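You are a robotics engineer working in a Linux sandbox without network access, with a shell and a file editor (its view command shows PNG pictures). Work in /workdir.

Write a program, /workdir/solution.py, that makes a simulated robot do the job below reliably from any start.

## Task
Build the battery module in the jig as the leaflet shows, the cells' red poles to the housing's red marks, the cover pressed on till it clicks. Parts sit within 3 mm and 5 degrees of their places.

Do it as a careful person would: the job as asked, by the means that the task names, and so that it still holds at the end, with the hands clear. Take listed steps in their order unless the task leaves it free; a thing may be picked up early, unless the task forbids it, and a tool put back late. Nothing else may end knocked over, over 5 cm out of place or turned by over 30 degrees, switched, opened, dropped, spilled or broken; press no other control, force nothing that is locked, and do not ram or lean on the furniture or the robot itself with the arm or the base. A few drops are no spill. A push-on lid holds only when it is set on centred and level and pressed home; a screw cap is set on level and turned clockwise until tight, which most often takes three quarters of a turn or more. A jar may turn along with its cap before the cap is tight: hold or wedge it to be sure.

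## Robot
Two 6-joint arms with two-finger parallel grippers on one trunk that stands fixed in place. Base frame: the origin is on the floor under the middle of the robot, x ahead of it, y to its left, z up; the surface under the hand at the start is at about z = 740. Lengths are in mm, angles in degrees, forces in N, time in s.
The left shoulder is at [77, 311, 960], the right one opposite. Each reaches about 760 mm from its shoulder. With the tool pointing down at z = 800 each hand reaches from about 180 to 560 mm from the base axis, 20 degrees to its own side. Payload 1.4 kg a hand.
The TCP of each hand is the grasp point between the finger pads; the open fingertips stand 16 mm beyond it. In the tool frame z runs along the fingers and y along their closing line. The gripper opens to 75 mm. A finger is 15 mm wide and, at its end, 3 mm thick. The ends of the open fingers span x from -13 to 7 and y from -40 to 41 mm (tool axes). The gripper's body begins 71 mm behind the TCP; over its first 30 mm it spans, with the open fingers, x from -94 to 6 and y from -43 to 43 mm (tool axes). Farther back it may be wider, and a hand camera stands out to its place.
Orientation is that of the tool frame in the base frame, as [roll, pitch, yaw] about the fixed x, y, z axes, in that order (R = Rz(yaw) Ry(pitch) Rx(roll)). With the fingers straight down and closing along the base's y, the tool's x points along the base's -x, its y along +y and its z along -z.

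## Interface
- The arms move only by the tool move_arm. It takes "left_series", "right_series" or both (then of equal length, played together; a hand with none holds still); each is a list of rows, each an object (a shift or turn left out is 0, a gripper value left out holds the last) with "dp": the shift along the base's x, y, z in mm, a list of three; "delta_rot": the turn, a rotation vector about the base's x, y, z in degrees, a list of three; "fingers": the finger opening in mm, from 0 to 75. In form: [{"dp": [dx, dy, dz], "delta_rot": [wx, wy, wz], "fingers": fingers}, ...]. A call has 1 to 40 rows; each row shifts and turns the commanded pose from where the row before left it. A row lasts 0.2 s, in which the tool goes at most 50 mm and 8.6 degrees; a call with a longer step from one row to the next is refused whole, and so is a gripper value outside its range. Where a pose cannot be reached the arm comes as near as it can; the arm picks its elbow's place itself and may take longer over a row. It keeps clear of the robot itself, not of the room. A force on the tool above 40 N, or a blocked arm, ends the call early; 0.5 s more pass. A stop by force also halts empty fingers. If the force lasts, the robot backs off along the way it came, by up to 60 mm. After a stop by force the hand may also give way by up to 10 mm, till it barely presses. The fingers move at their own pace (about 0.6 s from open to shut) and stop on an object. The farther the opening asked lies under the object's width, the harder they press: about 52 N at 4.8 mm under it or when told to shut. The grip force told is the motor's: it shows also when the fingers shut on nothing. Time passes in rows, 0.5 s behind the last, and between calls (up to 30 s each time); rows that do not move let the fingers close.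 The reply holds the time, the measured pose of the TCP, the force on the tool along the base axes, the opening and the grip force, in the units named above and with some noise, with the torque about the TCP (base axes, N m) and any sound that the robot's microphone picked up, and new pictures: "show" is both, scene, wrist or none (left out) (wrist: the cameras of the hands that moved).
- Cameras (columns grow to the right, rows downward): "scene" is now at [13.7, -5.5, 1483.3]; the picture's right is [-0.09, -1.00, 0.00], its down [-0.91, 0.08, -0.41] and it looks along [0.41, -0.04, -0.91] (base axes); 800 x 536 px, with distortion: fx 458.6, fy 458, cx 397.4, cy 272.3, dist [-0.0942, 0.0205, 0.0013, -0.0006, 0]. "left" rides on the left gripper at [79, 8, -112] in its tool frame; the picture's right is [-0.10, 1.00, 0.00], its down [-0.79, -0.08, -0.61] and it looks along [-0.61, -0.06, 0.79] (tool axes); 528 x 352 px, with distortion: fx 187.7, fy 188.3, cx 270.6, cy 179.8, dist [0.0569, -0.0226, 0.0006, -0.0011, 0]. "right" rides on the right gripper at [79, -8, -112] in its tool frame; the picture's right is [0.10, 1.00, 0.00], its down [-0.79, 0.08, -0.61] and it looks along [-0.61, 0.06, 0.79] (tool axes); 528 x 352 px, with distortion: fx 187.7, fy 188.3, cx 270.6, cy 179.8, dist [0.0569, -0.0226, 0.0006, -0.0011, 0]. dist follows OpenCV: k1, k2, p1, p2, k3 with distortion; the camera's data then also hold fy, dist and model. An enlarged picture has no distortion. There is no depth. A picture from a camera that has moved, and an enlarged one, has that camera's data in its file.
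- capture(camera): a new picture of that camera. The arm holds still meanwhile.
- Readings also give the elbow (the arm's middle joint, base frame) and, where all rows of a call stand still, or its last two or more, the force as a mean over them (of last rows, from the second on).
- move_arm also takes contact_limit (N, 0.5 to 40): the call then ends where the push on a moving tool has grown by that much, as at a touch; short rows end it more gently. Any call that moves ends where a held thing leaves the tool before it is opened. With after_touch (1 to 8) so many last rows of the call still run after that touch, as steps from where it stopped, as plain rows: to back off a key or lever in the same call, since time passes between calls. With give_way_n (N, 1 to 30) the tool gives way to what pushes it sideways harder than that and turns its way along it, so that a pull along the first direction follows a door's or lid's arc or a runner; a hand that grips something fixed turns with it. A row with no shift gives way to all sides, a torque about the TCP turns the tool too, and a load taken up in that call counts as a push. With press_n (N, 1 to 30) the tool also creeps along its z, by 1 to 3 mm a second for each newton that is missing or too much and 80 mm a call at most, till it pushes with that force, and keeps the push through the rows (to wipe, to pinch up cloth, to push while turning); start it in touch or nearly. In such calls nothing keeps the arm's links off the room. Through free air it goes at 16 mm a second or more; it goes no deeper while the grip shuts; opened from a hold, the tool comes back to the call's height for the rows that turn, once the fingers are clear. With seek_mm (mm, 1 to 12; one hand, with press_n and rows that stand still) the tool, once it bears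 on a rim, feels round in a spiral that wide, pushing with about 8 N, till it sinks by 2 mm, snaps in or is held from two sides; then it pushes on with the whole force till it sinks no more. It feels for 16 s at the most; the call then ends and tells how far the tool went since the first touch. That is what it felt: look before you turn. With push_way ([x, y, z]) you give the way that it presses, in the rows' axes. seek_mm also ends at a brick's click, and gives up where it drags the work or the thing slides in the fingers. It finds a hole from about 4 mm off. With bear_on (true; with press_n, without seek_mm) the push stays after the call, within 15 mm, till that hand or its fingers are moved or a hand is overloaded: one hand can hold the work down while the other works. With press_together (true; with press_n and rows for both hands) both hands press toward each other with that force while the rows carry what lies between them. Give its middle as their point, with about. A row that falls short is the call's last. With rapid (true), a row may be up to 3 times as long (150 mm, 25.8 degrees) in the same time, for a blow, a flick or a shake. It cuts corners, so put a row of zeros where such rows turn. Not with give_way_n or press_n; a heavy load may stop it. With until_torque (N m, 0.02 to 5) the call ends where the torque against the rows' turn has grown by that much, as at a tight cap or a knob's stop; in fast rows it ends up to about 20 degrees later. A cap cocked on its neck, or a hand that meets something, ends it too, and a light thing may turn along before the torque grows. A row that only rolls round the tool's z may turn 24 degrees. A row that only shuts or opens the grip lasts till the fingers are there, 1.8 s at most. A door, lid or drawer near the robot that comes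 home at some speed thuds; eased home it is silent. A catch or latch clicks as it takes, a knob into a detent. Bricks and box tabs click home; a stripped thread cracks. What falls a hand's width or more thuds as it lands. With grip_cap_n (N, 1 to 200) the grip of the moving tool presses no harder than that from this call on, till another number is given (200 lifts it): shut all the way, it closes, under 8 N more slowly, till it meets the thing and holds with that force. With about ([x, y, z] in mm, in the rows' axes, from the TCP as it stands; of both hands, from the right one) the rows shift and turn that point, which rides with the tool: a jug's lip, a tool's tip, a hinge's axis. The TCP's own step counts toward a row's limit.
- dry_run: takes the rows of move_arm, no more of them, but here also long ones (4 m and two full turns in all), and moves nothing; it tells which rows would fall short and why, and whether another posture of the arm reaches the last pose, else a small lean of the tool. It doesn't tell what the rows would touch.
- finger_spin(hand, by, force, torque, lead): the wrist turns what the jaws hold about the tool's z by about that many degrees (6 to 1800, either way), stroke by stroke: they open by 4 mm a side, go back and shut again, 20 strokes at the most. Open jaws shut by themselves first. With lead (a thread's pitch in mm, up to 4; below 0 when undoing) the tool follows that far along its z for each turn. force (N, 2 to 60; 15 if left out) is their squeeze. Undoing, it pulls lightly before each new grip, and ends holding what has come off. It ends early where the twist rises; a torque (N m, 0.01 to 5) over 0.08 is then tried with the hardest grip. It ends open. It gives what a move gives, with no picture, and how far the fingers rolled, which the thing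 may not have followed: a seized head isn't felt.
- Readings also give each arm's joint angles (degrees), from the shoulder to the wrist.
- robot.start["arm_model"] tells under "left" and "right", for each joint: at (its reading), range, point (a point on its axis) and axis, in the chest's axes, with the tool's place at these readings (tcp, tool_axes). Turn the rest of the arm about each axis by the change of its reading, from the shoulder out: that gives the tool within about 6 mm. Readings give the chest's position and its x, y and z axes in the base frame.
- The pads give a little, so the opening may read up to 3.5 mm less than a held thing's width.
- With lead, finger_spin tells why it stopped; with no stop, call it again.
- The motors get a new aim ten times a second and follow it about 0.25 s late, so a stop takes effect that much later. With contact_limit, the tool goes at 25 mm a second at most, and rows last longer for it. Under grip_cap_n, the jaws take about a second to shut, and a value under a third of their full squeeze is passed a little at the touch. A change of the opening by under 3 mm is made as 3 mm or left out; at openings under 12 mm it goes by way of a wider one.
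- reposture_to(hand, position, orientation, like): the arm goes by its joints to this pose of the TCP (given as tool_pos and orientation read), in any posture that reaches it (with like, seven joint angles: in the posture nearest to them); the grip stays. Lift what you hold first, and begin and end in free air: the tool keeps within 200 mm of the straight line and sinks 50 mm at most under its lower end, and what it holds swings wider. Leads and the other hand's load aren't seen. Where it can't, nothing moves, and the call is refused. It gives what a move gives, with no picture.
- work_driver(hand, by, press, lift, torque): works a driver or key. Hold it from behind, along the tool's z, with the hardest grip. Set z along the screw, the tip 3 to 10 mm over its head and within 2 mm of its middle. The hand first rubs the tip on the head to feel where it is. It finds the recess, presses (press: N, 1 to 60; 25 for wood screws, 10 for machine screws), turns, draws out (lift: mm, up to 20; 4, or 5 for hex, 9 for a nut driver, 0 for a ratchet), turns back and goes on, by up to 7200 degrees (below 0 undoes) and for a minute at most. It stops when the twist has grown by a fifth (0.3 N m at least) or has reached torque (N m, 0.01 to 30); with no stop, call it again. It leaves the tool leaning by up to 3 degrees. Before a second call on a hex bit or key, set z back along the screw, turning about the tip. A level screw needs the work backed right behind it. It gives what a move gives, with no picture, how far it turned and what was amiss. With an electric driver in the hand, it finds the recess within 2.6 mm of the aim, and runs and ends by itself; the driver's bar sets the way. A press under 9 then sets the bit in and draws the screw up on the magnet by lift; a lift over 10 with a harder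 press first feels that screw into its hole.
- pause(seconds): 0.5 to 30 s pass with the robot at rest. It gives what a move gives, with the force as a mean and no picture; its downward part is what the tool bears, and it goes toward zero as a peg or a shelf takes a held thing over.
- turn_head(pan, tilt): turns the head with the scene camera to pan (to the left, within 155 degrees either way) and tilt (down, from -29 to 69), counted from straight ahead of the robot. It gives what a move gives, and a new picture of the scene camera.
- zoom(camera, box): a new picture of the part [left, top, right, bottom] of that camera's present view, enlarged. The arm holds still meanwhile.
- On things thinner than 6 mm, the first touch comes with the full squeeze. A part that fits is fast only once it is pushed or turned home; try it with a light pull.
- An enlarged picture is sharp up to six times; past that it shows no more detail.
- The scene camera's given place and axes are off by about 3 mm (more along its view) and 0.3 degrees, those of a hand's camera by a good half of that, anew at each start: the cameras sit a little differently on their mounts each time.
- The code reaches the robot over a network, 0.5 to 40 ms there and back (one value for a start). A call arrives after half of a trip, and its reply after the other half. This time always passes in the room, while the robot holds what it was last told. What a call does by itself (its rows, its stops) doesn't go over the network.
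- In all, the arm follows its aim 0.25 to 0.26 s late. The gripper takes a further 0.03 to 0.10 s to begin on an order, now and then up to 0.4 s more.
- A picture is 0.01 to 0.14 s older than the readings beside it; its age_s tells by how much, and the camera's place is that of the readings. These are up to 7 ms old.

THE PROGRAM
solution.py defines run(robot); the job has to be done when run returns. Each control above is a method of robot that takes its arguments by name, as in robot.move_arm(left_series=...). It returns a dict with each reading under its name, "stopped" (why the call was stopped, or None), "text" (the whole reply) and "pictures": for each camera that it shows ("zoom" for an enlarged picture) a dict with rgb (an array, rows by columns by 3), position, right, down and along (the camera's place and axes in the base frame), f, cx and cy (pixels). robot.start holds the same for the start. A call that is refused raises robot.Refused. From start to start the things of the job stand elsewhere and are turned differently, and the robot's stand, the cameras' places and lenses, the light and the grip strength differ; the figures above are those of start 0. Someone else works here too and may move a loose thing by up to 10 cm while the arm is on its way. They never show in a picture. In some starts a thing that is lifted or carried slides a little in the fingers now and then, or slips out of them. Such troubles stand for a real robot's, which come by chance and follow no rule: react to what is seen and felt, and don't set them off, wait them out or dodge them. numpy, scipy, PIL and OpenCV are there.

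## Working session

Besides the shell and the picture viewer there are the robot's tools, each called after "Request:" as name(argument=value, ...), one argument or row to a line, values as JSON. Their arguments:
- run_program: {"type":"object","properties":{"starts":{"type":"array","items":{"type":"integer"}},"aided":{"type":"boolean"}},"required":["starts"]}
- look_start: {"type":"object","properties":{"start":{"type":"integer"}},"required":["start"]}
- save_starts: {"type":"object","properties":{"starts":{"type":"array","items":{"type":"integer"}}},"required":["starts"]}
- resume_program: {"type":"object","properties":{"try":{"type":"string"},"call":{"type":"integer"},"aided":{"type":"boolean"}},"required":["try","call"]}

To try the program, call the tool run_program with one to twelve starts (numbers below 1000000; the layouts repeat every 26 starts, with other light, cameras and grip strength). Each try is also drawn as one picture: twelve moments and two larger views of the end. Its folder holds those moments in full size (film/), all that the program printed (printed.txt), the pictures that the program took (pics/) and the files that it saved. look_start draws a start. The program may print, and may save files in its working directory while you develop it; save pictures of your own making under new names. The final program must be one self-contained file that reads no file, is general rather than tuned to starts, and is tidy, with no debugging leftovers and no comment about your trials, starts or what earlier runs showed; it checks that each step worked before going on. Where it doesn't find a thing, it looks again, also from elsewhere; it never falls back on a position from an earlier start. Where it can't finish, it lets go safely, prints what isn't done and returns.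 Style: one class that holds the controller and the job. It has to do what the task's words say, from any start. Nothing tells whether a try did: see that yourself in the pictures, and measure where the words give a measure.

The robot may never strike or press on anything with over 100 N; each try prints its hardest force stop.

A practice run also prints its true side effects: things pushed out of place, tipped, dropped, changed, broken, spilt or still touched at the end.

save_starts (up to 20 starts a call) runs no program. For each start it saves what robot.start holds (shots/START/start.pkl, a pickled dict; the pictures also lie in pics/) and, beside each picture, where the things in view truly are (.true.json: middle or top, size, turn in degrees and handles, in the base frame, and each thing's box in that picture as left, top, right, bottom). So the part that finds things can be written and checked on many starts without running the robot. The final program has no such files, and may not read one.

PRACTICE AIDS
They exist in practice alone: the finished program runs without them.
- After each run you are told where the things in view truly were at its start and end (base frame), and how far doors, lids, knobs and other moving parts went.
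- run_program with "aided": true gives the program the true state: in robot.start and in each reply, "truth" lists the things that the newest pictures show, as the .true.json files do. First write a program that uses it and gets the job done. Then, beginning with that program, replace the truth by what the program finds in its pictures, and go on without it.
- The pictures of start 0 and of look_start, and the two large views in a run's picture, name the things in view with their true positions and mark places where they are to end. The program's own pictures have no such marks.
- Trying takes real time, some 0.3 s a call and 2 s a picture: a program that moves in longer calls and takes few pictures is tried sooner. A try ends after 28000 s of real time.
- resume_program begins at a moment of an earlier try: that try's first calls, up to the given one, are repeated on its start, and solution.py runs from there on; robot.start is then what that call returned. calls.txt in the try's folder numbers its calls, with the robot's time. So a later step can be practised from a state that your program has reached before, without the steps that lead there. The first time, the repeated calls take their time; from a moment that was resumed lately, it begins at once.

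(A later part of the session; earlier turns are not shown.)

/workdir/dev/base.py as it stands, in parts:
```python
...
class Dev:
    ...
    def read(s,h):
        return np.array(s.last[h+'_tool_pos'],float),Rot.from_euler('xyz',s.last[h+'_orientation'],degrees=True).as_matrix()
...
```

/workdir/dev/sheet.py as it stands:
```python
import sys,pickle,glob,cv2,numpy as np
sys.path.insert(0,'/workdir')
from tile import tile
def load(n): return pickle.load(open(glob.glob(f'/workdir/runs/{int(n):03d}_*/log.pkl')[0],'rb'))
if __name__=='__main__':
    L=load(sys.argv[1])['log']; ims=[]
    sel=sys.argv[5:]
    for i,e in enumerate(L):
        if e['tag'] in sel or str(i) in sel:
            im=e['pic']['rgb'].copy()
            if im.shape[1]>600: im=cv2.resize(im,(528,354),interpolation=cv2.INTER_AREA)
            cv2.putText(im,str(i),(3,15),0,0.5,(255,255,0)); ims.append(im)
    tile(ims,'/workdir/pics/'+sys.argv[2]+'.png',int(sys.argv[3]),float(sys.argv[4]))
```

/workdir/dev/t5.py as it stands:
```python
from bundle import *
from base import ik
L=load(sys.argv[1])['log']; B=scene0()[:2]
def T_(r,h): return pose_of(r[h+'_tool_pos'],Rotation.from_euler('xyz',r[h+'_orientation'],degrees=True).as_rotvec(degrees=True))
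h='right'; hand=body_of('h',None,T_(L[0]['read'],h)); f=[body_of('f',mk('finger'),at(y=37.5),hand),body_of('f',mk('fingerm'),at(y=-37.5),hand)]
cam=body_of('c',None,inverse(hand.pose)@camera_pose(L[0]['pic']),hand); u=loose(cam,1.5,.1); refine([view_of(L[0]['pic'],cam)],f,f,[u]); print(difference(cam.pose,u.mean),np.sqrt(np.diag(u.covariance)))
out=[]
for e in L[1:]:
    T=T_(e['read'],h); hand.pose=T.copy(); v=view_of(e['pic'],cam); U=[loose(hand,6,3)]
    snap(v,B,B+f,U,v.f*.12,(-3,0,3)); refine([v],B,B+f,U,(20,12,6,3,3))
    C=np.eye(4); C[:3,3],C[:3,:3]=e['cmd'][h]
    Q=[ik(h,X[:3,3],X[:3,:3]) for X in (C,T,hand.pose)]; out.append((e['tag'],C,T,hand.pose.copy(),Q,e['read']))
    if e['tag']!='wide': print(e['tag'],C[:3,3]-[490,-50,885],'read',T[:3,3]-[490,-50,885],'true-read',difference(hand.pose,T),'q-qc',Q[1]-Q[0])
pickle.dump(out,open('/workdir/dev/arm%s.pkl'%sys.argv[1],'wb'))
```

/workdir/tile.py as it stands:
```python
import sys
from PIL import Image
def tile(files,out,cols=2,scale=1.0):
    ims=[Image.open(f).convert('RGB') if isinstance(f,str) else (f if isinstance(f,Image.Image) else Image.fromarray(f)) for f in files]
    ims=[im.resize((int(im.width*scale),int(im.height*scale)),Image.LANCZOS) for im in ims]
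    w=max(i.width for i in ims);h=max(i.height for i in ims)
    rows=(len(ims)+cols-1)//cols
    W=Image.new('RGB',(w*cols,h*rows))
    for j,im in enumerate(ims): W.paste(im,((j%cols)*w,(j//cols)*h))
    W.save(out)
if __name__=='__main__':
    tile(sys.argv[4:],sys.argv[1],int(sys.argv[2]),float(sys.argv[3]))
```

Request:
run_program(
  starts=[0,3,7],
)

```text
start 0: the program ran to its end; ended at 245 s after 294 calls; force stops 0; side effects: none; picture: runs/007_start0/film.png
truly, at the start (base frame, mm): prismatic cell middle [519.0, 278.0, 783.0], turned -116.0 degrees; prismatic cell middle [395.0, 202.0, 783.0], turned -117.0 degrees; prismatic cell middle [371.0, 62.0, 783.0], turned -69.0 degrees; prismatic cell middle [461.0, 120.0, 783.0], turned -109.0 degrees; cell separator middle [620.0, 231.0, 777.0], turned -90.0 degrees; cell separator middle [620.0, 184.0, 777.0], turned -90.0 degrees; cell separator middle [620.0, 139.0, 777.0], turned -90.0 degrees; pole frame middle [630.0, -196.0, 746.0], turned -92.0 degrees; sense board middle [529.0, -245.0, 762.0], turned -90.0 degrees; bus bar middle [490.0, -237.0, 757.0], turned -91.0 degrees; bus bar middle [479.0, -295.0, 757.0], turned -90.0 degrees; bus bar middle [482.0, -361.0, 757.0], turned -93.0 degrees; red terminal pillar middle [529.0, -330.0, 764.0], turned -90.0 degrees; black terminal pillar middle [529.0, -380.0, 764.0], turned -90.0 degrees; vented cover middle [693.0, -406.0, 777.0], turned -74.0 degrees
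truly, at the end (base frame, mm): prismatic cell middle [519.0, 278.0, 783.0], turned -116.0 degrees; prismatic cell middle [395.0, 202.0, 783.0], turned -117.0 degrees; prismatic cell middle [371.0, 62.0, 783.0], turned -69.0 degrees; prismatic cell middle [461.0, 120.0, 783.0], turned -109.0 degrees; cell separator middle [620.0, 231.0, 777.0], turned -90.0 degrees; cell separator middle [620.0, 184.0, 777.0], turned -90.0 degrees; cell separator middle [620.0, 139.0, 777.0], turned -90.0 degrees; pole frame middle [630.0, -196.0, 746.0], turned -92.0 degrees; sense board middle [529.0, -245.0, 762.0], turned -90.0 degrees; bus bar middle [490.0, -237.0, 757.0], turned -91.0 degrees; bus bar middle [479.0, -295.0, 757.0], turned -90.0 degrees; bus bar middle [482.0, -361.0, 757.0], turned -93.0 degrees; red terminal pillar middle [529.0, -330.0, 764.0], turned -90.0 degrees; black terminal pillar middle [529.0, -380.0, 764.0], turned -90.0 degrees; vented cover middle [693.0, -406.0, 777.0], turned -74.0 degrees; four-cell housing middle [515.0, -50.0, 799.0], turned -90.0 degrees

start 3: the program ran to its end; ended at 248 s after 294 calls; force stops 0; side effects: none; picture: runs/007_start3/film.png
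truly, at the start (base frame, mm): prismatic cell middle [398.0, 251.0, 783.0], turned -103.0 degrees; prismatic cell middle [515.0, 261.0, 783.0], turned -90.0 degrees; prismatic cell middle [470.0, 163.0, 783.0], turned -91.0 degrees; prismatic cell middle [524.0, 98.0, 783.0], turned -112.0 degrees; cell separator middle [620.0, 231.0, 777.0], turned -90.0 degrees; cell separator middle [620.0, 184.0, 777.0], turned -90.0 degrees; cell separator middle [620.0, 139.0, 777.0], turned -90.0 degrees; pole frame middle [640.0, -271.0, 746.0], turned -74.0 degrees; sense board middle [529.0, -245.0, 762.0], turned -90.0 degrees; bus bar middle [485.0, -223.0, 757.0], turned -95.0 degrees; bus bar middle [491.0, -297.0, 757.0], turned -80.0 degrees; bus bar middle [490.0, -358.0, 757.0], turned -99.0 degrees; red terminal pillar middle [529.0, -330.0, 764.0], turned -90.0 degrees; black terminal pillar middle [529.0, -380.0, 764.0], turned -90.0 degrees; vented cover middle [655.0, -429.0, 777.0], turned -72.0 degrees
truly, at the end (base frame, mm): prismatic cell middle [398.0, 251.0, 783.0], turned -103.0 degrees; prismatic cell middle [515.0, 261.0, 783.0], turned -90.0 degrees; prismatic cell middle [470.0, 163.0, 783.0], turned -91.0 degrees; prismatic cell middle [524.0, 98.0, 783.0], turned -112.0 degrees; cell separator middle [620.0, 231.0, 777.0], turned -90.0 degrees; cell separator middle [620.0, 184.0, 777.0], turned -90.0 degrees; cell separator middle [620.0, 139.0, 777.0], turned -90.0 degrees; pole frame middle [640.0, -271.0, 746.0], turned -74.0 degrees; sense board middle [529.0, -245.0, 762.0], turned -90.0 degrees; bus bar middle [485.0, -223.0, 757.0], turned -95.0 degrees; bus bar middle [491.0, -297.0, 757.0], turned -80.0 degrees; bus bar middle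 [490.0, -358.0, 757.0], turned -99.0 degrees; red terminal pillar middle [529.0, -330.0, 764.0], turned -90.0 degrees; black terminal pillar middle [529.0, -380.0, 764.0], turned -90.0 degrees; vented cover middle [655.0, -429.0, 777.0], turned -72.0 degrees; four-cell housing middle [515.0, -50.0, 799.0], turned -90.0 degrees

start 7: the program ran to its end; ended at 247 s after 294 calls; force stops 0; side effects: none; picture: runs/007_start7/film.png
truly, at the start (base frame, mm): prismatic cell middle [396.0, 190.0, 783.0], turned -94.0 degrees; prismatic cell middle [483.0, 215.0, 783.0], turned -84.0 degrees; prismatic cell middle [381.0, 41.0, 783.0], turned -74.0 degrees; prismatic cell middle [504.0, 117.0, 783.0], turned -83.0 degrees; cell separator middle [620.0, 231.0, 777.0], turned -90.0 degrees; cell separator middle [620.0, 184.0, 777.0], turned -90.0 degrees; cell separator middle [620.0, 139.0, 777.0], turned -90.0 degrees; pole frame middle [637.0, -232.0, 746.0], turned -118.0 degrees; sense board middle [529.0, -245.0, 762.0], turned -90.0 degrees; bus bar middle [497.0, -221.0, 757.0], turned -87.0 degrees; bus bar middle [477.0, -304.0, 757.0], turned -89.0 degrees; bus bar middle [491.0, -367.0, 757.0], turned -89.0 degrees; red terminal pillar middle [529.0, -330.0, 764.0], turned -90.0 degrees; black terminal pillar middle [529.0, -380.0, 764.0], turned -90.0 degrees; vented cover middle [643.0, -373.0, 777.0], turned -99.0 degrees
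truly, at the end (base frame, mm): prismatic cell middle [396.0, 190.0, 783.0], turned -94.0 degrees; prismatic cell middle [483.0, 215.0, 783.0], turned -84.0 degrees; prismatic cell middle [381.0, 41.0, 783.0], turned -74.0 degrees; prismatic cell middle [504.0, 117.0, 783.0], turned -83.0 degrees; cell separator middle [620.0, 231.0, 777.0], turned -90.0 degrees; cell separator middle [620.0, 184.0, 777.0], turned -90.0 degrees; cell separator middle [620.0, 139.0, 777.0], turned -90.0 degrees; pole frame middle [637.0, -232.0, 746.0], turned -118.0 degrees; sense board middle [529.0, -245.0, 762.0], turned -90.0 degrees; bus bar middle [497.0, -221.0, 757.0], turned -87.0 degrees; bus bar middle [477.0, -304.0, 757.0], turned -89.0 degrees; bus bar middle [491.0, -367.0, 757.0], turned -89.0 degrees; red terminal pillar middle [529.0, -330.0, 764.0], turned -90.0 degrees; black terminal pillar middle [529.0, -380.0, 764.0], turned -90.0 degrees; vented cover middle [643.0, -373.0, 777.0], turned -99.0 degrees; four-cell housing middle [515.0, -50.0, 799.0], turned -90.0 degrees
```

```bash
cd /workdir; ls runs; python3 dev/t5.py 7 | tr -s ' '
```

```text
002_start0
003_start0
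004_start2
005_start0
006_start0
007_start0
007_start3
007_start7
[ 1.86 -0.49 -2.71 0.07 0.02 -0.05] [0.25 0.19 0.17 0.08 0.09 0.06]
step [0. 0. 0.] read [0.7 2.3 2.2] true-read [-1.42 4.53 2.64 -0.72 -1.96 0.91] q-qc [ 0.04 0.1 -0.64 0.22 -0.56 -0.58]
step [1. 0. 0.] read [2. 1.9 1.9] true-read [-1.8 5.53 2.63 -0.7 -2.03 0.96] q-qc [-0.02 0.13 -0.63 0.19 -0.54 -0.54]
step [2. 0. 0.] read [2. 1.9 1.9] true-read [-1.8 5.52 2.63 -0.72 -2.03 0.94] q-qc [ 0.05 -0.08 -0.26 0.05 -0.52 -0.47]
step [3. 0. 0.] read [3.5 2.2 1.3] true-read [-2.19 5.49 2.81 -0.73 -2.02 0.96] q-qc [ 0.07 0.01 -0.27 -0.1 -0.42 -0.38]
step [4. 0. 0.] read [4.9 3.4 1.2] true-read [-1.88 5.24 2.66 -0.69 -1.98 1.01] q-qc [ 0.17 0.28 -0.7 0.09 -0.39 -0.28]
step [5. 0. 0.] read [5.4 2.7 1.6] true-read [-2.07 5.23 2.58 -0.72 -1.96 1.01] q-qc [ 0.13 0.07 -0.44 0.04 -0.36 -0.22]
step [6. 0. 0.] read [7.5 3.1 1.7] true-read [-2.05 5.36 2.77 -0.66 -2.04 1.04] q-qc [ 0.11 0.39 -1.01 0.31 -0.33 -0.15]
step [7. 0. 0.] read [7.6 3.1 1.2] true-read [-2.16 5.32 2.65 -0.72 -1.98 0.93] q-qc [ 0.16 0.19 -0.55 0.04 -0.35 -0.19]
step [6. 0. 0.] read [7.4 3.2 1.3] true-read [-1.9 5.17 2.55 -0.73 -1.92 0.92] q-qc [ 0.12 0.38 -0.9 0.19 -0.37 -0.23]
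step [5. 0. 0.] read [5.7 2.8 0. ] true-read [-1.49 4.69 2.14 -0.69 -1.97 0.91] q-qc [ 0.12 0.58 -1.02 0.46 -0.37 -0.25]
step [4. 0. 0.] read [ 4.8 2.3 -0.7] true-read [-1.49 4.61 1.67 -0.74 -1.9 0.95] q-qc [ 0.08 0.69 -1.08 0.54 -0.35 -0.26]
step [3. 0. 0.] read [ 2.6 1.4 -3. ] true-read [-1.32 4.22 1.6 -0.81 -1.91 0.82] q-qc [ 0.04 0.82 -0.87 0.6 -0.46 -0.39]
step [2. 0. 0.] read [ 0.2 0.8 -3.1] true-read [-1. 3.45 1.22 -0.82 -1.9 0.79] q-qc [ 0.05 0.66 -0.6 0.71 -0.5 -0.42]
step [1. 0. 0.] read [-0.3 0.4 -3.3] true-read [-1.04 3.54 1.13 -0.81 -1.88 0.79] q-qc [-0. 0.62 -0.47 0.52 -0.47 -0.49]
step [0. 0. 0.] read [-1.8 0.1 -2.5] true-read [-0.77 3.13 1.23 -0.83 -1.91 0.65] q-qc [-0.01 0.43 -0.32 0.54 -0.51 -0.59]
step [0. 1. 0.] read [-2. 0.5 -2.6] true-read [-0.62 2.93 1.35 -0.82 -1.97 0.66] q-qc [-0.06 0.3 -0.08 0.41 -0.53 -0.64]
step [0. 2. 0.] read [-2.1 1.8 -2.5] true-read [-0.73 2.76 1.69 -0.75 -1.89 0.65] q-qc [ 0. 0.23 0.04 0.29 -0.46 -0.6 ]
step [0. 3. 0.] read [-0.7 3.5 -0.6] true-read [-0.57 2.67 2.2 -0.78 -1.93 0.7 ] q-qc [-0.04 0.16 -0.2 0.21 -0.52 -0.54]
step [0. 4. 0.] read [-0.9 4.3 -0.7] true-read [-0.72 2.64 2.33 -0.78 -1.99 0.67] q-qc [-0.05 0.09 -0.06 0.14 -0.52 -0.55]
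step [0. 5. 0.] read [-1.1 4.7 -0.5] true-read [-0.79 2.87 2.18 -0.73 -1.98 0.7 ] q-qc [-0.1 -0.05 0.13 0.07 -0.54 -0.6 ]
step [0. 6. 0.] read [0.3 7. 0.9] true-read [-0.45 2.91 2.49 -0.66 -1.95 0.72] q-qc [-0.03 -0.06 -0.07 -0.13 -0.46 -0.54]
step [0. 7. 0.] read [0.3 7.6 1.2] true-read [-0.31 3.01 2.69 -0.73 -1.97 0.64] q-qc [-0.08 -0.28 0.26 -0.4 -0.51 -0.62]
step [0. 6. 0.] read [0.4 7.6 1.2] true-read [-0.41 3.08 2.68 -0.72 -2. 0.65] q-qc [ 0.01 -0.11 -0.04 -0.26 -0.48 -0.53]
step [0. 5. 0.] read [0.9 7.1 1.6] true-read [-0.78 3.61 2.29 -0.7 -1.97 0.75] q-qc [ 0.03 0.08 -0.44 -0. -0.43 -0.41]
step [0. 4. 0.] read [-0.3 5.9 0. ] true-read [-0.99 3.97 2.07 -0.72 -1.92 0.84] q-qc [ 0.11 0.13 -0.23 0.02 -0.33 -0.28]
step [0. 3. 0.] read [-0.4 4.9 -0.8] true-read [-1.58 4.41 1.92 -0.7 -1.93 0.9 ] q-qc [ 0.11 0.37 -0.5 0.29 -0.34 -0.23]
step [0. 2. 0.] read [-0.4 3.8 -1.1] true-read [-2.21 5.24 1.5 -0.72 -2.01 1. ] q-qc [ 0.12 0.53 -0.73 0.52 -0.26 -0.09]
step [0. 1. 0.] read [-1.7 1.9 -3.1] true-read [-1.86 5.41 1.58 -0.74 -1.82 1. ] q-qc [ 0.13 0.48 -0.24 0.36 -0.18 -0.02]
step [0. 0. 0.] read [-1.7 1.1 -2.4] true-read [-2.01 5.34 1.15 -0.73 -1.92 1.03] q-qc [ 0.14 0.58 -0.6 0.73 -0.19 0.1 ]
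step [0. 0. 1.] read [-1.7 1.1 -1.9] true-read [-1.96 5.33 1.11 -0.79 -1.86 0.99] q-qc [ 0.13 0.45 -0.24 0.36 -0.24 0.06]
step [0. 0. 2.] read [-1.5 1.3 -2. ] true-read [-2.11 5.01 1.37 -0.75 -1.88 1.02] q-qc [ 0.14 0.56 -0.17 0.18 -0.23 0.07]
step [0. 0. 3.] read [-0.6 1.8 -0.6] true-read [-2.14 5.04 1.15 -0.75 -1.83 0.96] q-qc [ 0.14 0.58 -0.25 0.01 -0.22 0.02]
step [0. 0. 4.] read [-0.2 1.7 0.6] true-read [-2.1 5.5 1.32 -0.75 -1.87 0.99] q-qc [ 0.11 0.42 0.02 -0.31 -0.18 0.04]
step [0. 0. 5.] read [0.2 2. 1.5] true-read [-2.28 5.18 1.01 -0.8 -1.91 0.95] q-qc [ 0.09 0.5 -0.08 -0.35 -0.28 0.01]
step [0. 0. 6.] read [0.2 2.4 2.2] true-read [-1.96 4.94 1.29 -0.75 -1.87 0.92] q-qc [ 0.15 0.47 0.05 -0.53 -0.21 0.04]
step [0. 0. 7.] read [0.3 1.9 3.4] true-read [-2.02 5.36 1.32 -0.72 -1.89 0.94] q-qc [ 0.09 0.42 0.11 -0.54 -0.23 -0.01]
step [0. 0. 6.] read [0.2 2. 3.7] true-read [-1.86 5.29 1.47 -0.73 -1.85 0.95] q-qc [ 0.11 0.37 -0.11 -0.27 -0.22 0.01]
step [0. 0. 5.] read [0.1 2. 3.6] true-read [-1.82 5.31 1.65 -0.74 -2. 0.92] q-qc [ 0.1 0.41 -0.4 0.07 -0.27 0.01]
step [0. 0. 4.] read [-0.3 1.6 2.2] true-read [-2.14 5.08 1.95 -0.77 -1.86 0.96] q-qc [ 0.09 0.42 -0.36 0.16 -0.24 0.04]
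step [0. 0. 3.] read [-1. 1. 1.9] true-read [-1.97 5.37 1.62 -0.77 -1.9 0.99] q-qc [ 0.09 0.31 -0.35 0.4 -0.2 0.07]
step [0. 0. 2.] read [-1.6 1. 1. ] true-read [-1.62 5.21 2.03 -0.69 -2. 0.94] q-qc [ 0.13 0.31 -0.4 0.58 -0.19 0.04]
step [0. 0. 1.] read [-1.7 0.8 0. ] true-read [-1.65 5.26 1.86 -0.69 -1.93 0.91] q-qc [ 0.12 0.25 -0.31 0.54 -0.19 0.03]
step [0. 0. 0.] read [-1.3 0.8 -0.1] true-read [-1.81 5.42 1.91 -0.76 -1.97 0.94] q-qc [ 0.08 0.18 -0.36 0.54 -0.2 0.06]
wait [0. 0. 0.] read [-1.4 0.7 -0.3] true-read [-1.69 5.3 1.97 -0.77 -1.9 0.93] q-qc [ 0.08 0.15 -0.27 0.47 -0.2 0.06]
wait [0. 0. 0.] read [-1.4 0.6 -0.4] true-read [-1.74 5.24 1.98 -0.77 -1.91 0.93] q-qc [ 0.07 0.14 -0.23 0.44 -0.21 0.05]
wait [0. 0. 0.] read [-1.4 0.6 -0.4] true-read [-1.68 5.04 1.93 -0.75 -1.89 0.94] q-qc [ 0.07 0.14 -0.23 0.44 -0.21 0.05]
plain [0. 0. 0.] read [0.7 0.8 1.5] true-read [-1.9 5.34 2.37 -0.69 -1.95 0.93] q-qc [-0.01 -0.36 0.38 -0.58 -0.15 -0.13]
plain [0. 0. 0.] read [-0.6 -1.5 -3.3] true-read [-1.87 4.77 1.8 -0.86 -1.95 0.9 ] q-qc [ 0.11 0.55 -0.28 0.44 0.62 -0.11]
plain [0. 0. 0.] read [4.2 1.7 2.6] true-read [-1.67 5.02 2.85 -0.72 -2.09 0.75] q-qc [ 0.14 -0.08 -0.18 -0.8 0.83 0.6 ]
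plain [0. 0. 0.] read [1.1 3.9 1.4] true-read [-1.33 4.27 2.64 -0.66 -1.95 0.74] q-qc [ 0.09 -0.44 0.63 -1.26 -0.61 0.29]
plain [0. 0. 0.] read [ 1.7 0.5 -1.9] true-read [-1.75 5.12 1.87 -0.82 -1.91 0.95] q-qc [ 0.16 0.41 -0.2 -0.33 0.62 -0.06]
plain [0. 0. 0.] read [1. 3.3 1.1] true-read [-1.47 3.98 2.93 -0.73 -1.98 0.78] q-qc [ 0.08 -0.21 0.24 -0.83 -0.56 -0.1 ]
plain [0. 0. 0.] read [3. 3.6 2. ] true-read [-0.89 2.86 2.62 -0.74 -1.94 0.65] q-qc [ 0.03 0.06 -0.38 -0.7 -0.54 -0.56]
plain [0. 0. 0.] read [-3. -0.5 -3.1] true-read [-0.49 2.77 1.28 -0.71 -1.9 0.7 ] q-qc [ 0.02 0.6 -0.57 1.08 -0.5 -0.66]
dith [0. 0. 0.] read [1.3 0.8 1.2] true-read [-1.1 3.98 2.61 -0.7 -1.99 0.82] q-qc [ 0.12 0.2 -0.56 0.18 0.31 -0.29]
dith [0. 0. 0.] read [-0.1 0.7 0.1] true-read [-1.3 4.17 2.39 -0.69 -2. 0.86] q-qc [ 0.1 0. -0.01 -0.04 0.12 0.17]
dith [0. 0. 0.] read [-1.6 -0.1 -1.7] true-read [-1.05 3.68 1.98 -0.78 -1.93 0.78] q-qc [ 0.1 -0.03 0.4 -0.1 0.04 -0.03]
dith [0. 0. 0.] read [1.6 1.3 1.3] true-read [-1.07 3.8 2.52 -0.77 -2.02 0.75] q-qc [ 0.12 0.26 -0.68 0.17 0.18 -0.4 ]
dith [0. 0. 0.] read [-0.9 -0.9 -1.4] true-read [-1.2 4.09 1.98 -0.76 -1.92 0.85] q-qc [ 0.08 -0.07 0.43 -0.22 0.25 -0.44]
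dith [0. 0. 0.] read [-1.4 -0.3 -1.9] true-read [-1.27 4. 1.92 -0.76 -1.97 0.77] q-qc [0.07 0.13 0.13 0.16 0.12 0.34]
dith [0. 0. 0.] read [-1.3 0.8 -1.5] true-read [-1.72 4.57 2.21 -0.77 -1.98 0.93] q-qc [ 0.11 0.03 0.26 -0.15 -0.17 -0.14]
dith [0. 0. 0.] read [-1.3 0.4 -1.4] true-read [-1.05 3.86 2.04 -0.73 -1.9 0.84] q-qc [ 0.17 -0.08 0.45 -0.27 0.16 -0. ]
dith2 [0. 0. 0.] read [ 0.5 1.5 -0.4] true-read [-0.58 3.18 2.03 -0.71 -1.97 0.66] q-qc [ 0.18 0.32 -0.44 0.14 0.24 0.26]
dith2 [0. 0. 0.] read [0.9 1.5 0.3] true-read [-1.02 3.28 2.57 -0.76 -1.91 0.67] q-qc [ 0.15 0.01 0.01 -0.37 0.2 0.14]
dith2 [0. 0. 0.] read [-0.6 0.5 -1.6] true-read [-1.78 4.77 2.19 -0.73 -1.92 0.83] q-qc [ 0.15 0.11 0.16 -0.14 0.23 0.17]
dith2 [0. 0. 0.] read [-1.5 1.7 -1. ] true-read [-1.18 3.92 2.29 -0.7 -1.93 0.75] q-qc [ 0.19 -0.07 0.33 -0.23 -0.15 0.18]
dith2 [0. 0. 0.] read [-1.4 0.8 -2. ] true-read [-0.95 4.03 2.02 -0.74 -1.95 0.76] q-qc [ 0.23 0. 0.44 -0.29 0.26 0.25]
dith2 [0. 0. 0.] read [-0.7 0.9 -2.2] true-read [-1.02 4.18 2.18 -0.78 -2. 0.73] q-qc [ 0.22 0.1 0.34 -0.36 0.34 0.31]
dith2 [0. 0. 0.] read [-1.7 0.8 -2.7] true-read [-1.51 4.55 1.84 -0.75 -1.96 0.87] q-qc [ 0.21 0.14 0.33 -0.14 0.15 0.27]
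dith2 [0. 0. 0.] read [-2.6 0.7 -3. ] true-read [-1.87 4.85 1.68 -0.75 -1.9 0.88] q-qc [ 0.24 0.02 0.58 -0.2 0.08 0.21]
slow [0. 0. 0.] read [-2.7 0.7 0.8] true-read [-1.42 4.56 2.74 -0.75 -2.08 0.87] q-qc [ 0.29 -0.22 0.13 0.35 0.06 -0.41]
slow [0. 0. 0.] read [-2. 0.6 -0.8] true-read [-1.56 4.99 2.36 -0.75 -2.02 0.82] q-qc [0.3 0.03 0.08 0.3 0.48 0.55]
slow [0. 0. 0.] read [-2.5 0.2 -2.3] true-read [-1.82 5.05 2.13 -0.74 -1.99 0.89] q-qc [ 0.26 0.24 -0. 0.48 0.4 0.58]
slow [0. 0. 0.] read [-2.1 0.4 -0.8] true-read [-1.41 4.57 2.57 -0.74 -2.02 0.8 ] q-qc [ 0.31 -0.32 0.74 -0.27 0.64 0.95]
slow [0. 0. 0.] read [-3.1 1.8 -1.7] true-read [-0.97 3.62 2.05 -0.73 -1.95 0.7 ] q-qc [ 0.16 0.09 0.11 0.29 -0.59 0.16]
slow [0. 0. 0.] read [-2.1 0.5 1.3] true-read [-0.58 3.05 2.77 -0.74 -2.03 0.63] q-qc [ 0.25 -0.18 -0.03 0.49 0.27 0.2 ]
slow [0. 0. 0.] read [-1.8 0.4 0.9] true-read [-0.43 3.11 2.74 -0.7 -2.03 0.78] q-qc [ 0.29 -0.02 -0.22 0.56 0.36 -0.21]
slow [0. 0. 0.] read [-1.8 0.6 0.5] true-read [-1.04 4.57 2.92 -0.73 -2.12 0.71] q-qc [ 0.29 -0.07 -0.02 0.43 0.55 0.79]
```

```bash
cd /workdir; python3 - <<'EOF'
import re
s=open('dev/sheet.py').read()
s=s.replace("def load(n): return pickle.load(open(glob.glob(f'/workdir/runs/{int(n):03d}_*/log.pkl')[0],'rb'))","def rundir(n):\n    a=str(n).split('_'); return sorted(glob.glob(f'/workdir/runs/{int(a[0]):03d}_'+('start'+a[1] if len(a)>1 else '*')))[0]\ndef load(n): return pickle.load(open(rundir(n)+'/log.pkl','rb'))")
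open('dev/sheet.py','w').write(s)
EOF
for s in 0 3 7; do python3 dev/t5.py 7_$s | head -1 >/dev/null; python3 dev/t5.py 7_$s > /tmp/o; done
cat >> dev/base.py <<'EOF'
def fk(h,q):
    q=np.radians(q); er=np.array([np.cos(q[0]),np.sin(q[0]),0]); et=np.array([-er[1],er[0],0]); Z=np.array([0,0,1.])
    d=lambda a: er*np.sin(a)+Z*np.cos(a)
    pitch=q[1]+q[2]+q[3]; z=d(pitch)*np.sin(q[4])+et*np.cos(q[4]); x0=d(pitch+np.pi/2); x=x0*np.cos(q[5])+np.cross(z,x0)*np.sin(q[5])
    p=np.array([60,-300,960.])+20*er+264*d(q[1])+252.24*d(q[1]+q[2]-np.radians(13.76))+74*d(pitch)+166.2*z+44.2*x
    M=np.diag([1,1 if h=='right' else -1,1.]); p,x,z=M@p,M@x,M@z
    return p,np.c_[x,np.cross(z,x),z]
def jac(h,q):
    p,R=fk(h,q); J=[]
    for e in np.eye(6):
        a,B=fk(h,q+e*.01); J.append(np.r_[(a-p)/1000,Rot.from_matrix(B@R.T).as_rotvec()]/np.radians(.01))
    return np.array(J).T
EOF
cat > dev/plot.py <<'EOF'
import numpy as np,cv2
def plot(series,out,w=1500,h=150):
    im=np.full((h*len(series),w,3),255,np.uint8)
    for i,(name,ys) in enumerate(series):
        lo=min(np.min(y) for y in ys); hi=max(np.max(y) for y in ys)+1e-9
        Y=lambda y:(i*h+5+(hi-y)/(hi-lo)*(h-10))
        if lo<0<hi: cv2.line(im,(0,int(Y(0))),(w,int(Y(0))),(200,200,200))
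        for y,c in zip(ys,[(200,0,0),(0,0,220),(0,150,0)]):
            cv2.polylines(im,[np.c_[np.linspace(0,w,len(y)),Y(np.array(y))].astype(np.int32)],False,c,1,cv2.LINE_AA)
        cv2.putText(im,'%s %.2f..%.2f'%(name,lo,hi),(2,i*h+12),0,.45,(0,0,0)); cv2.line(im,(0,i*h),(w,i*h),(0,0,0))
    cv2.imwrite(out,im)
EOF
cat > dev/t6.py <<'EOF'
from base import *
from plot import plot
for n in ('7_3','7_7','7_0'):
    O=pickle.load(open(f'/workdir/dev/arm{n}.pkl','rb'))
    tau=np.array([jac('right',o[4][1]).T@np.r_[o[5]['right_ft_force'],o[5]['right_torque']] for o in O]); e=np.array([o[4][1]-o[4][0] for o in O]); d=np.array([o[4][2]-o[4][1] for o in O]); q=np.array([o[4][1] for o in O])
    k=np.array([np.diff(tau[:,j]).std()/np.diff(e[:,j]).std() for j in range(6)]); print('k Nm/rad',np.degrees(k),[round(np.corrcoef(np.diff(tau[:,j]),np.diff(e[:,j]))[0,1],2) for j in range(6)],'tau sd',tau[-40:].std(0),tau[-40:].mean(0))
    print(' dq',d[-40:].mean(0),d[-40:].std(0))
    sg=np.sign(np.diff(q,axis=0))[-40:]
    for j in range(6):
        A=np.c_[np.ones(40),sg[:,j],(q[-40:]-q[-40:].mean(0))/100]; x=np.linalg.lstsq(A,d[-40:,j],rcond=None)[0]; print('  ',j,x,(d[-40:,j]-A@x).std().round(3))
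plot([('j%d'%j,[e[:,j],tau[:,j]/k[j]]) for j in range(6)],'/workdir/pics/a.png')
EOF
python3 dev/t6.py
```

```text
k Nm/rad [274.33 115.05 194.19  62.34   9.29   8.06] [np.float64(0.09), np.float64(-0.63), np.float64(0.6), np.float64(-0.66), np.float64(-0.06), np.float64(0.62)] tau sd [0.42 0.68 1.85 1.4  0.14 0.19] [ 0.08  0.37  0.7   0.58 -0.01  0.03]
 dq [ 1.06 -1.36  1.76 -2.02  1.76 -0.49] [0.22 0.4  0.8  0.58 0.29 0.18]
   0 [ 1.06 -0.08  2.96 -2.43 -1.61 -0.59 -0.01 -0.2 ] 0.108
   1 [-1.36 -0.01  3.62  2.92  3.38  1.31 -1.51  0.57] 0.233
   2 [ 1.78  0.1  -5.04 -1.25 -5.46 -2.2   2.28 -0.9 ] 0.396
   3 [-2.02  0.02  2.84 -3.33 -0.08  0.11 -0.95  0.65] 0.304
   4 [ 1.76 -0.04  3.23 -2.81 -1.97 -1.25  0.18 -0.6 ] 0.109
   5 [-0.49 -0.02  1.4  -0.8   0.46  1.32  0.12  0.04] 0.092
k Nm/rad [190.94 104.96 181.89  58.91   8.31   7.08] [np.float64(-0.04), np.float64(-0.45), np.float64(0.49), np.float64(-0.62), np.float64(0.04), np.float64(0.59)] tau sd [0.45 0.72 1.83 1.36 0.16 0.18] [ 0.14  0.31  0.66  0.55 -0.03  0.03]
 dq [ 0.61 -4.05  5.66 -5.83  0.27  5.49] [0.46 1.16 2.27 1.43 0.75 1.1 ]
   0 [ 0.61 -0.05  6.04 -2.79 -1.52 -0.57  0.07 -0.42] 0.128
   1 [-4.01 -0.19 -0.69  8.2   5.92  2.2  -3.84  4.17] 0.96
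   2 [ 5.59 -0.42  4.59  0.67 -2.9  -2.35  6.84 -7.28] 1.766
   3 [-5.83 -0.1  -3.55 -3.75  1.47  1.13 -3.08  4.25] 0.896
   4 [ 0.27 -0.09  6.44 -3.31 -1.53 -1.79  0.91 -2.  ] 0.475
   5 [ 5.5  -0.07  8.2  -0.72  2.44  1.41  1.69 -2.44] 0.826
k Nm/rad [198.07 111.05 182.29  58.92   7.76   7.1 ] [np.float64(-0.0), np.float64(-0.52), np.float64(0.43), np.float64(-0.67), np.float64(0.31), np.float64(0.59)] tau sd [0.4  0.78 1.98 1.49 0.14 0.19] [ 0.07  0.38  0.69  0.58 -0.    0.01]
 dq [-0.2  -0.96  1.73 -1.8  -1.29 -2.27] [0.18 0.3  0.53 0.36 0.22 0.19]
   0 [-0.2  -0.04  2.59 -1.84 -1.56 -0.5  -0.58  0.11] 0.1
   1 [-0.96 -0.04  2.61  2.29  2.1   0.31 -0.95  0.16] 0.172
   2 [ 1.74  0.05 -3.33 -0.64 -2.75 -0.51  1.23 -0.01] 0.305
   3 [-1.8  -0.03  2.74 -2.29 -0.97 -0.61 -0.97 -0.06] 0.232
   4 [-1.28 -0.09  3.02 -0.71 -0.46  0.08 -0.3   0.02] 0.094
   5 [-2.26 -0.03  1.13  0.11  0.69  1.5  -0.55  0.16] 0.083Exception ignored on flushing sys.stdout:
BrokenPipeError: [Errno 32] Broken pipe
Exception ignored on flushing sys.stdout:
BrokenPipeError: [Errno 32] Broken pipe
Exception ignored on flushing sys.stdout:
BrokenPipeError: [Errno 32] Broken pipe
```

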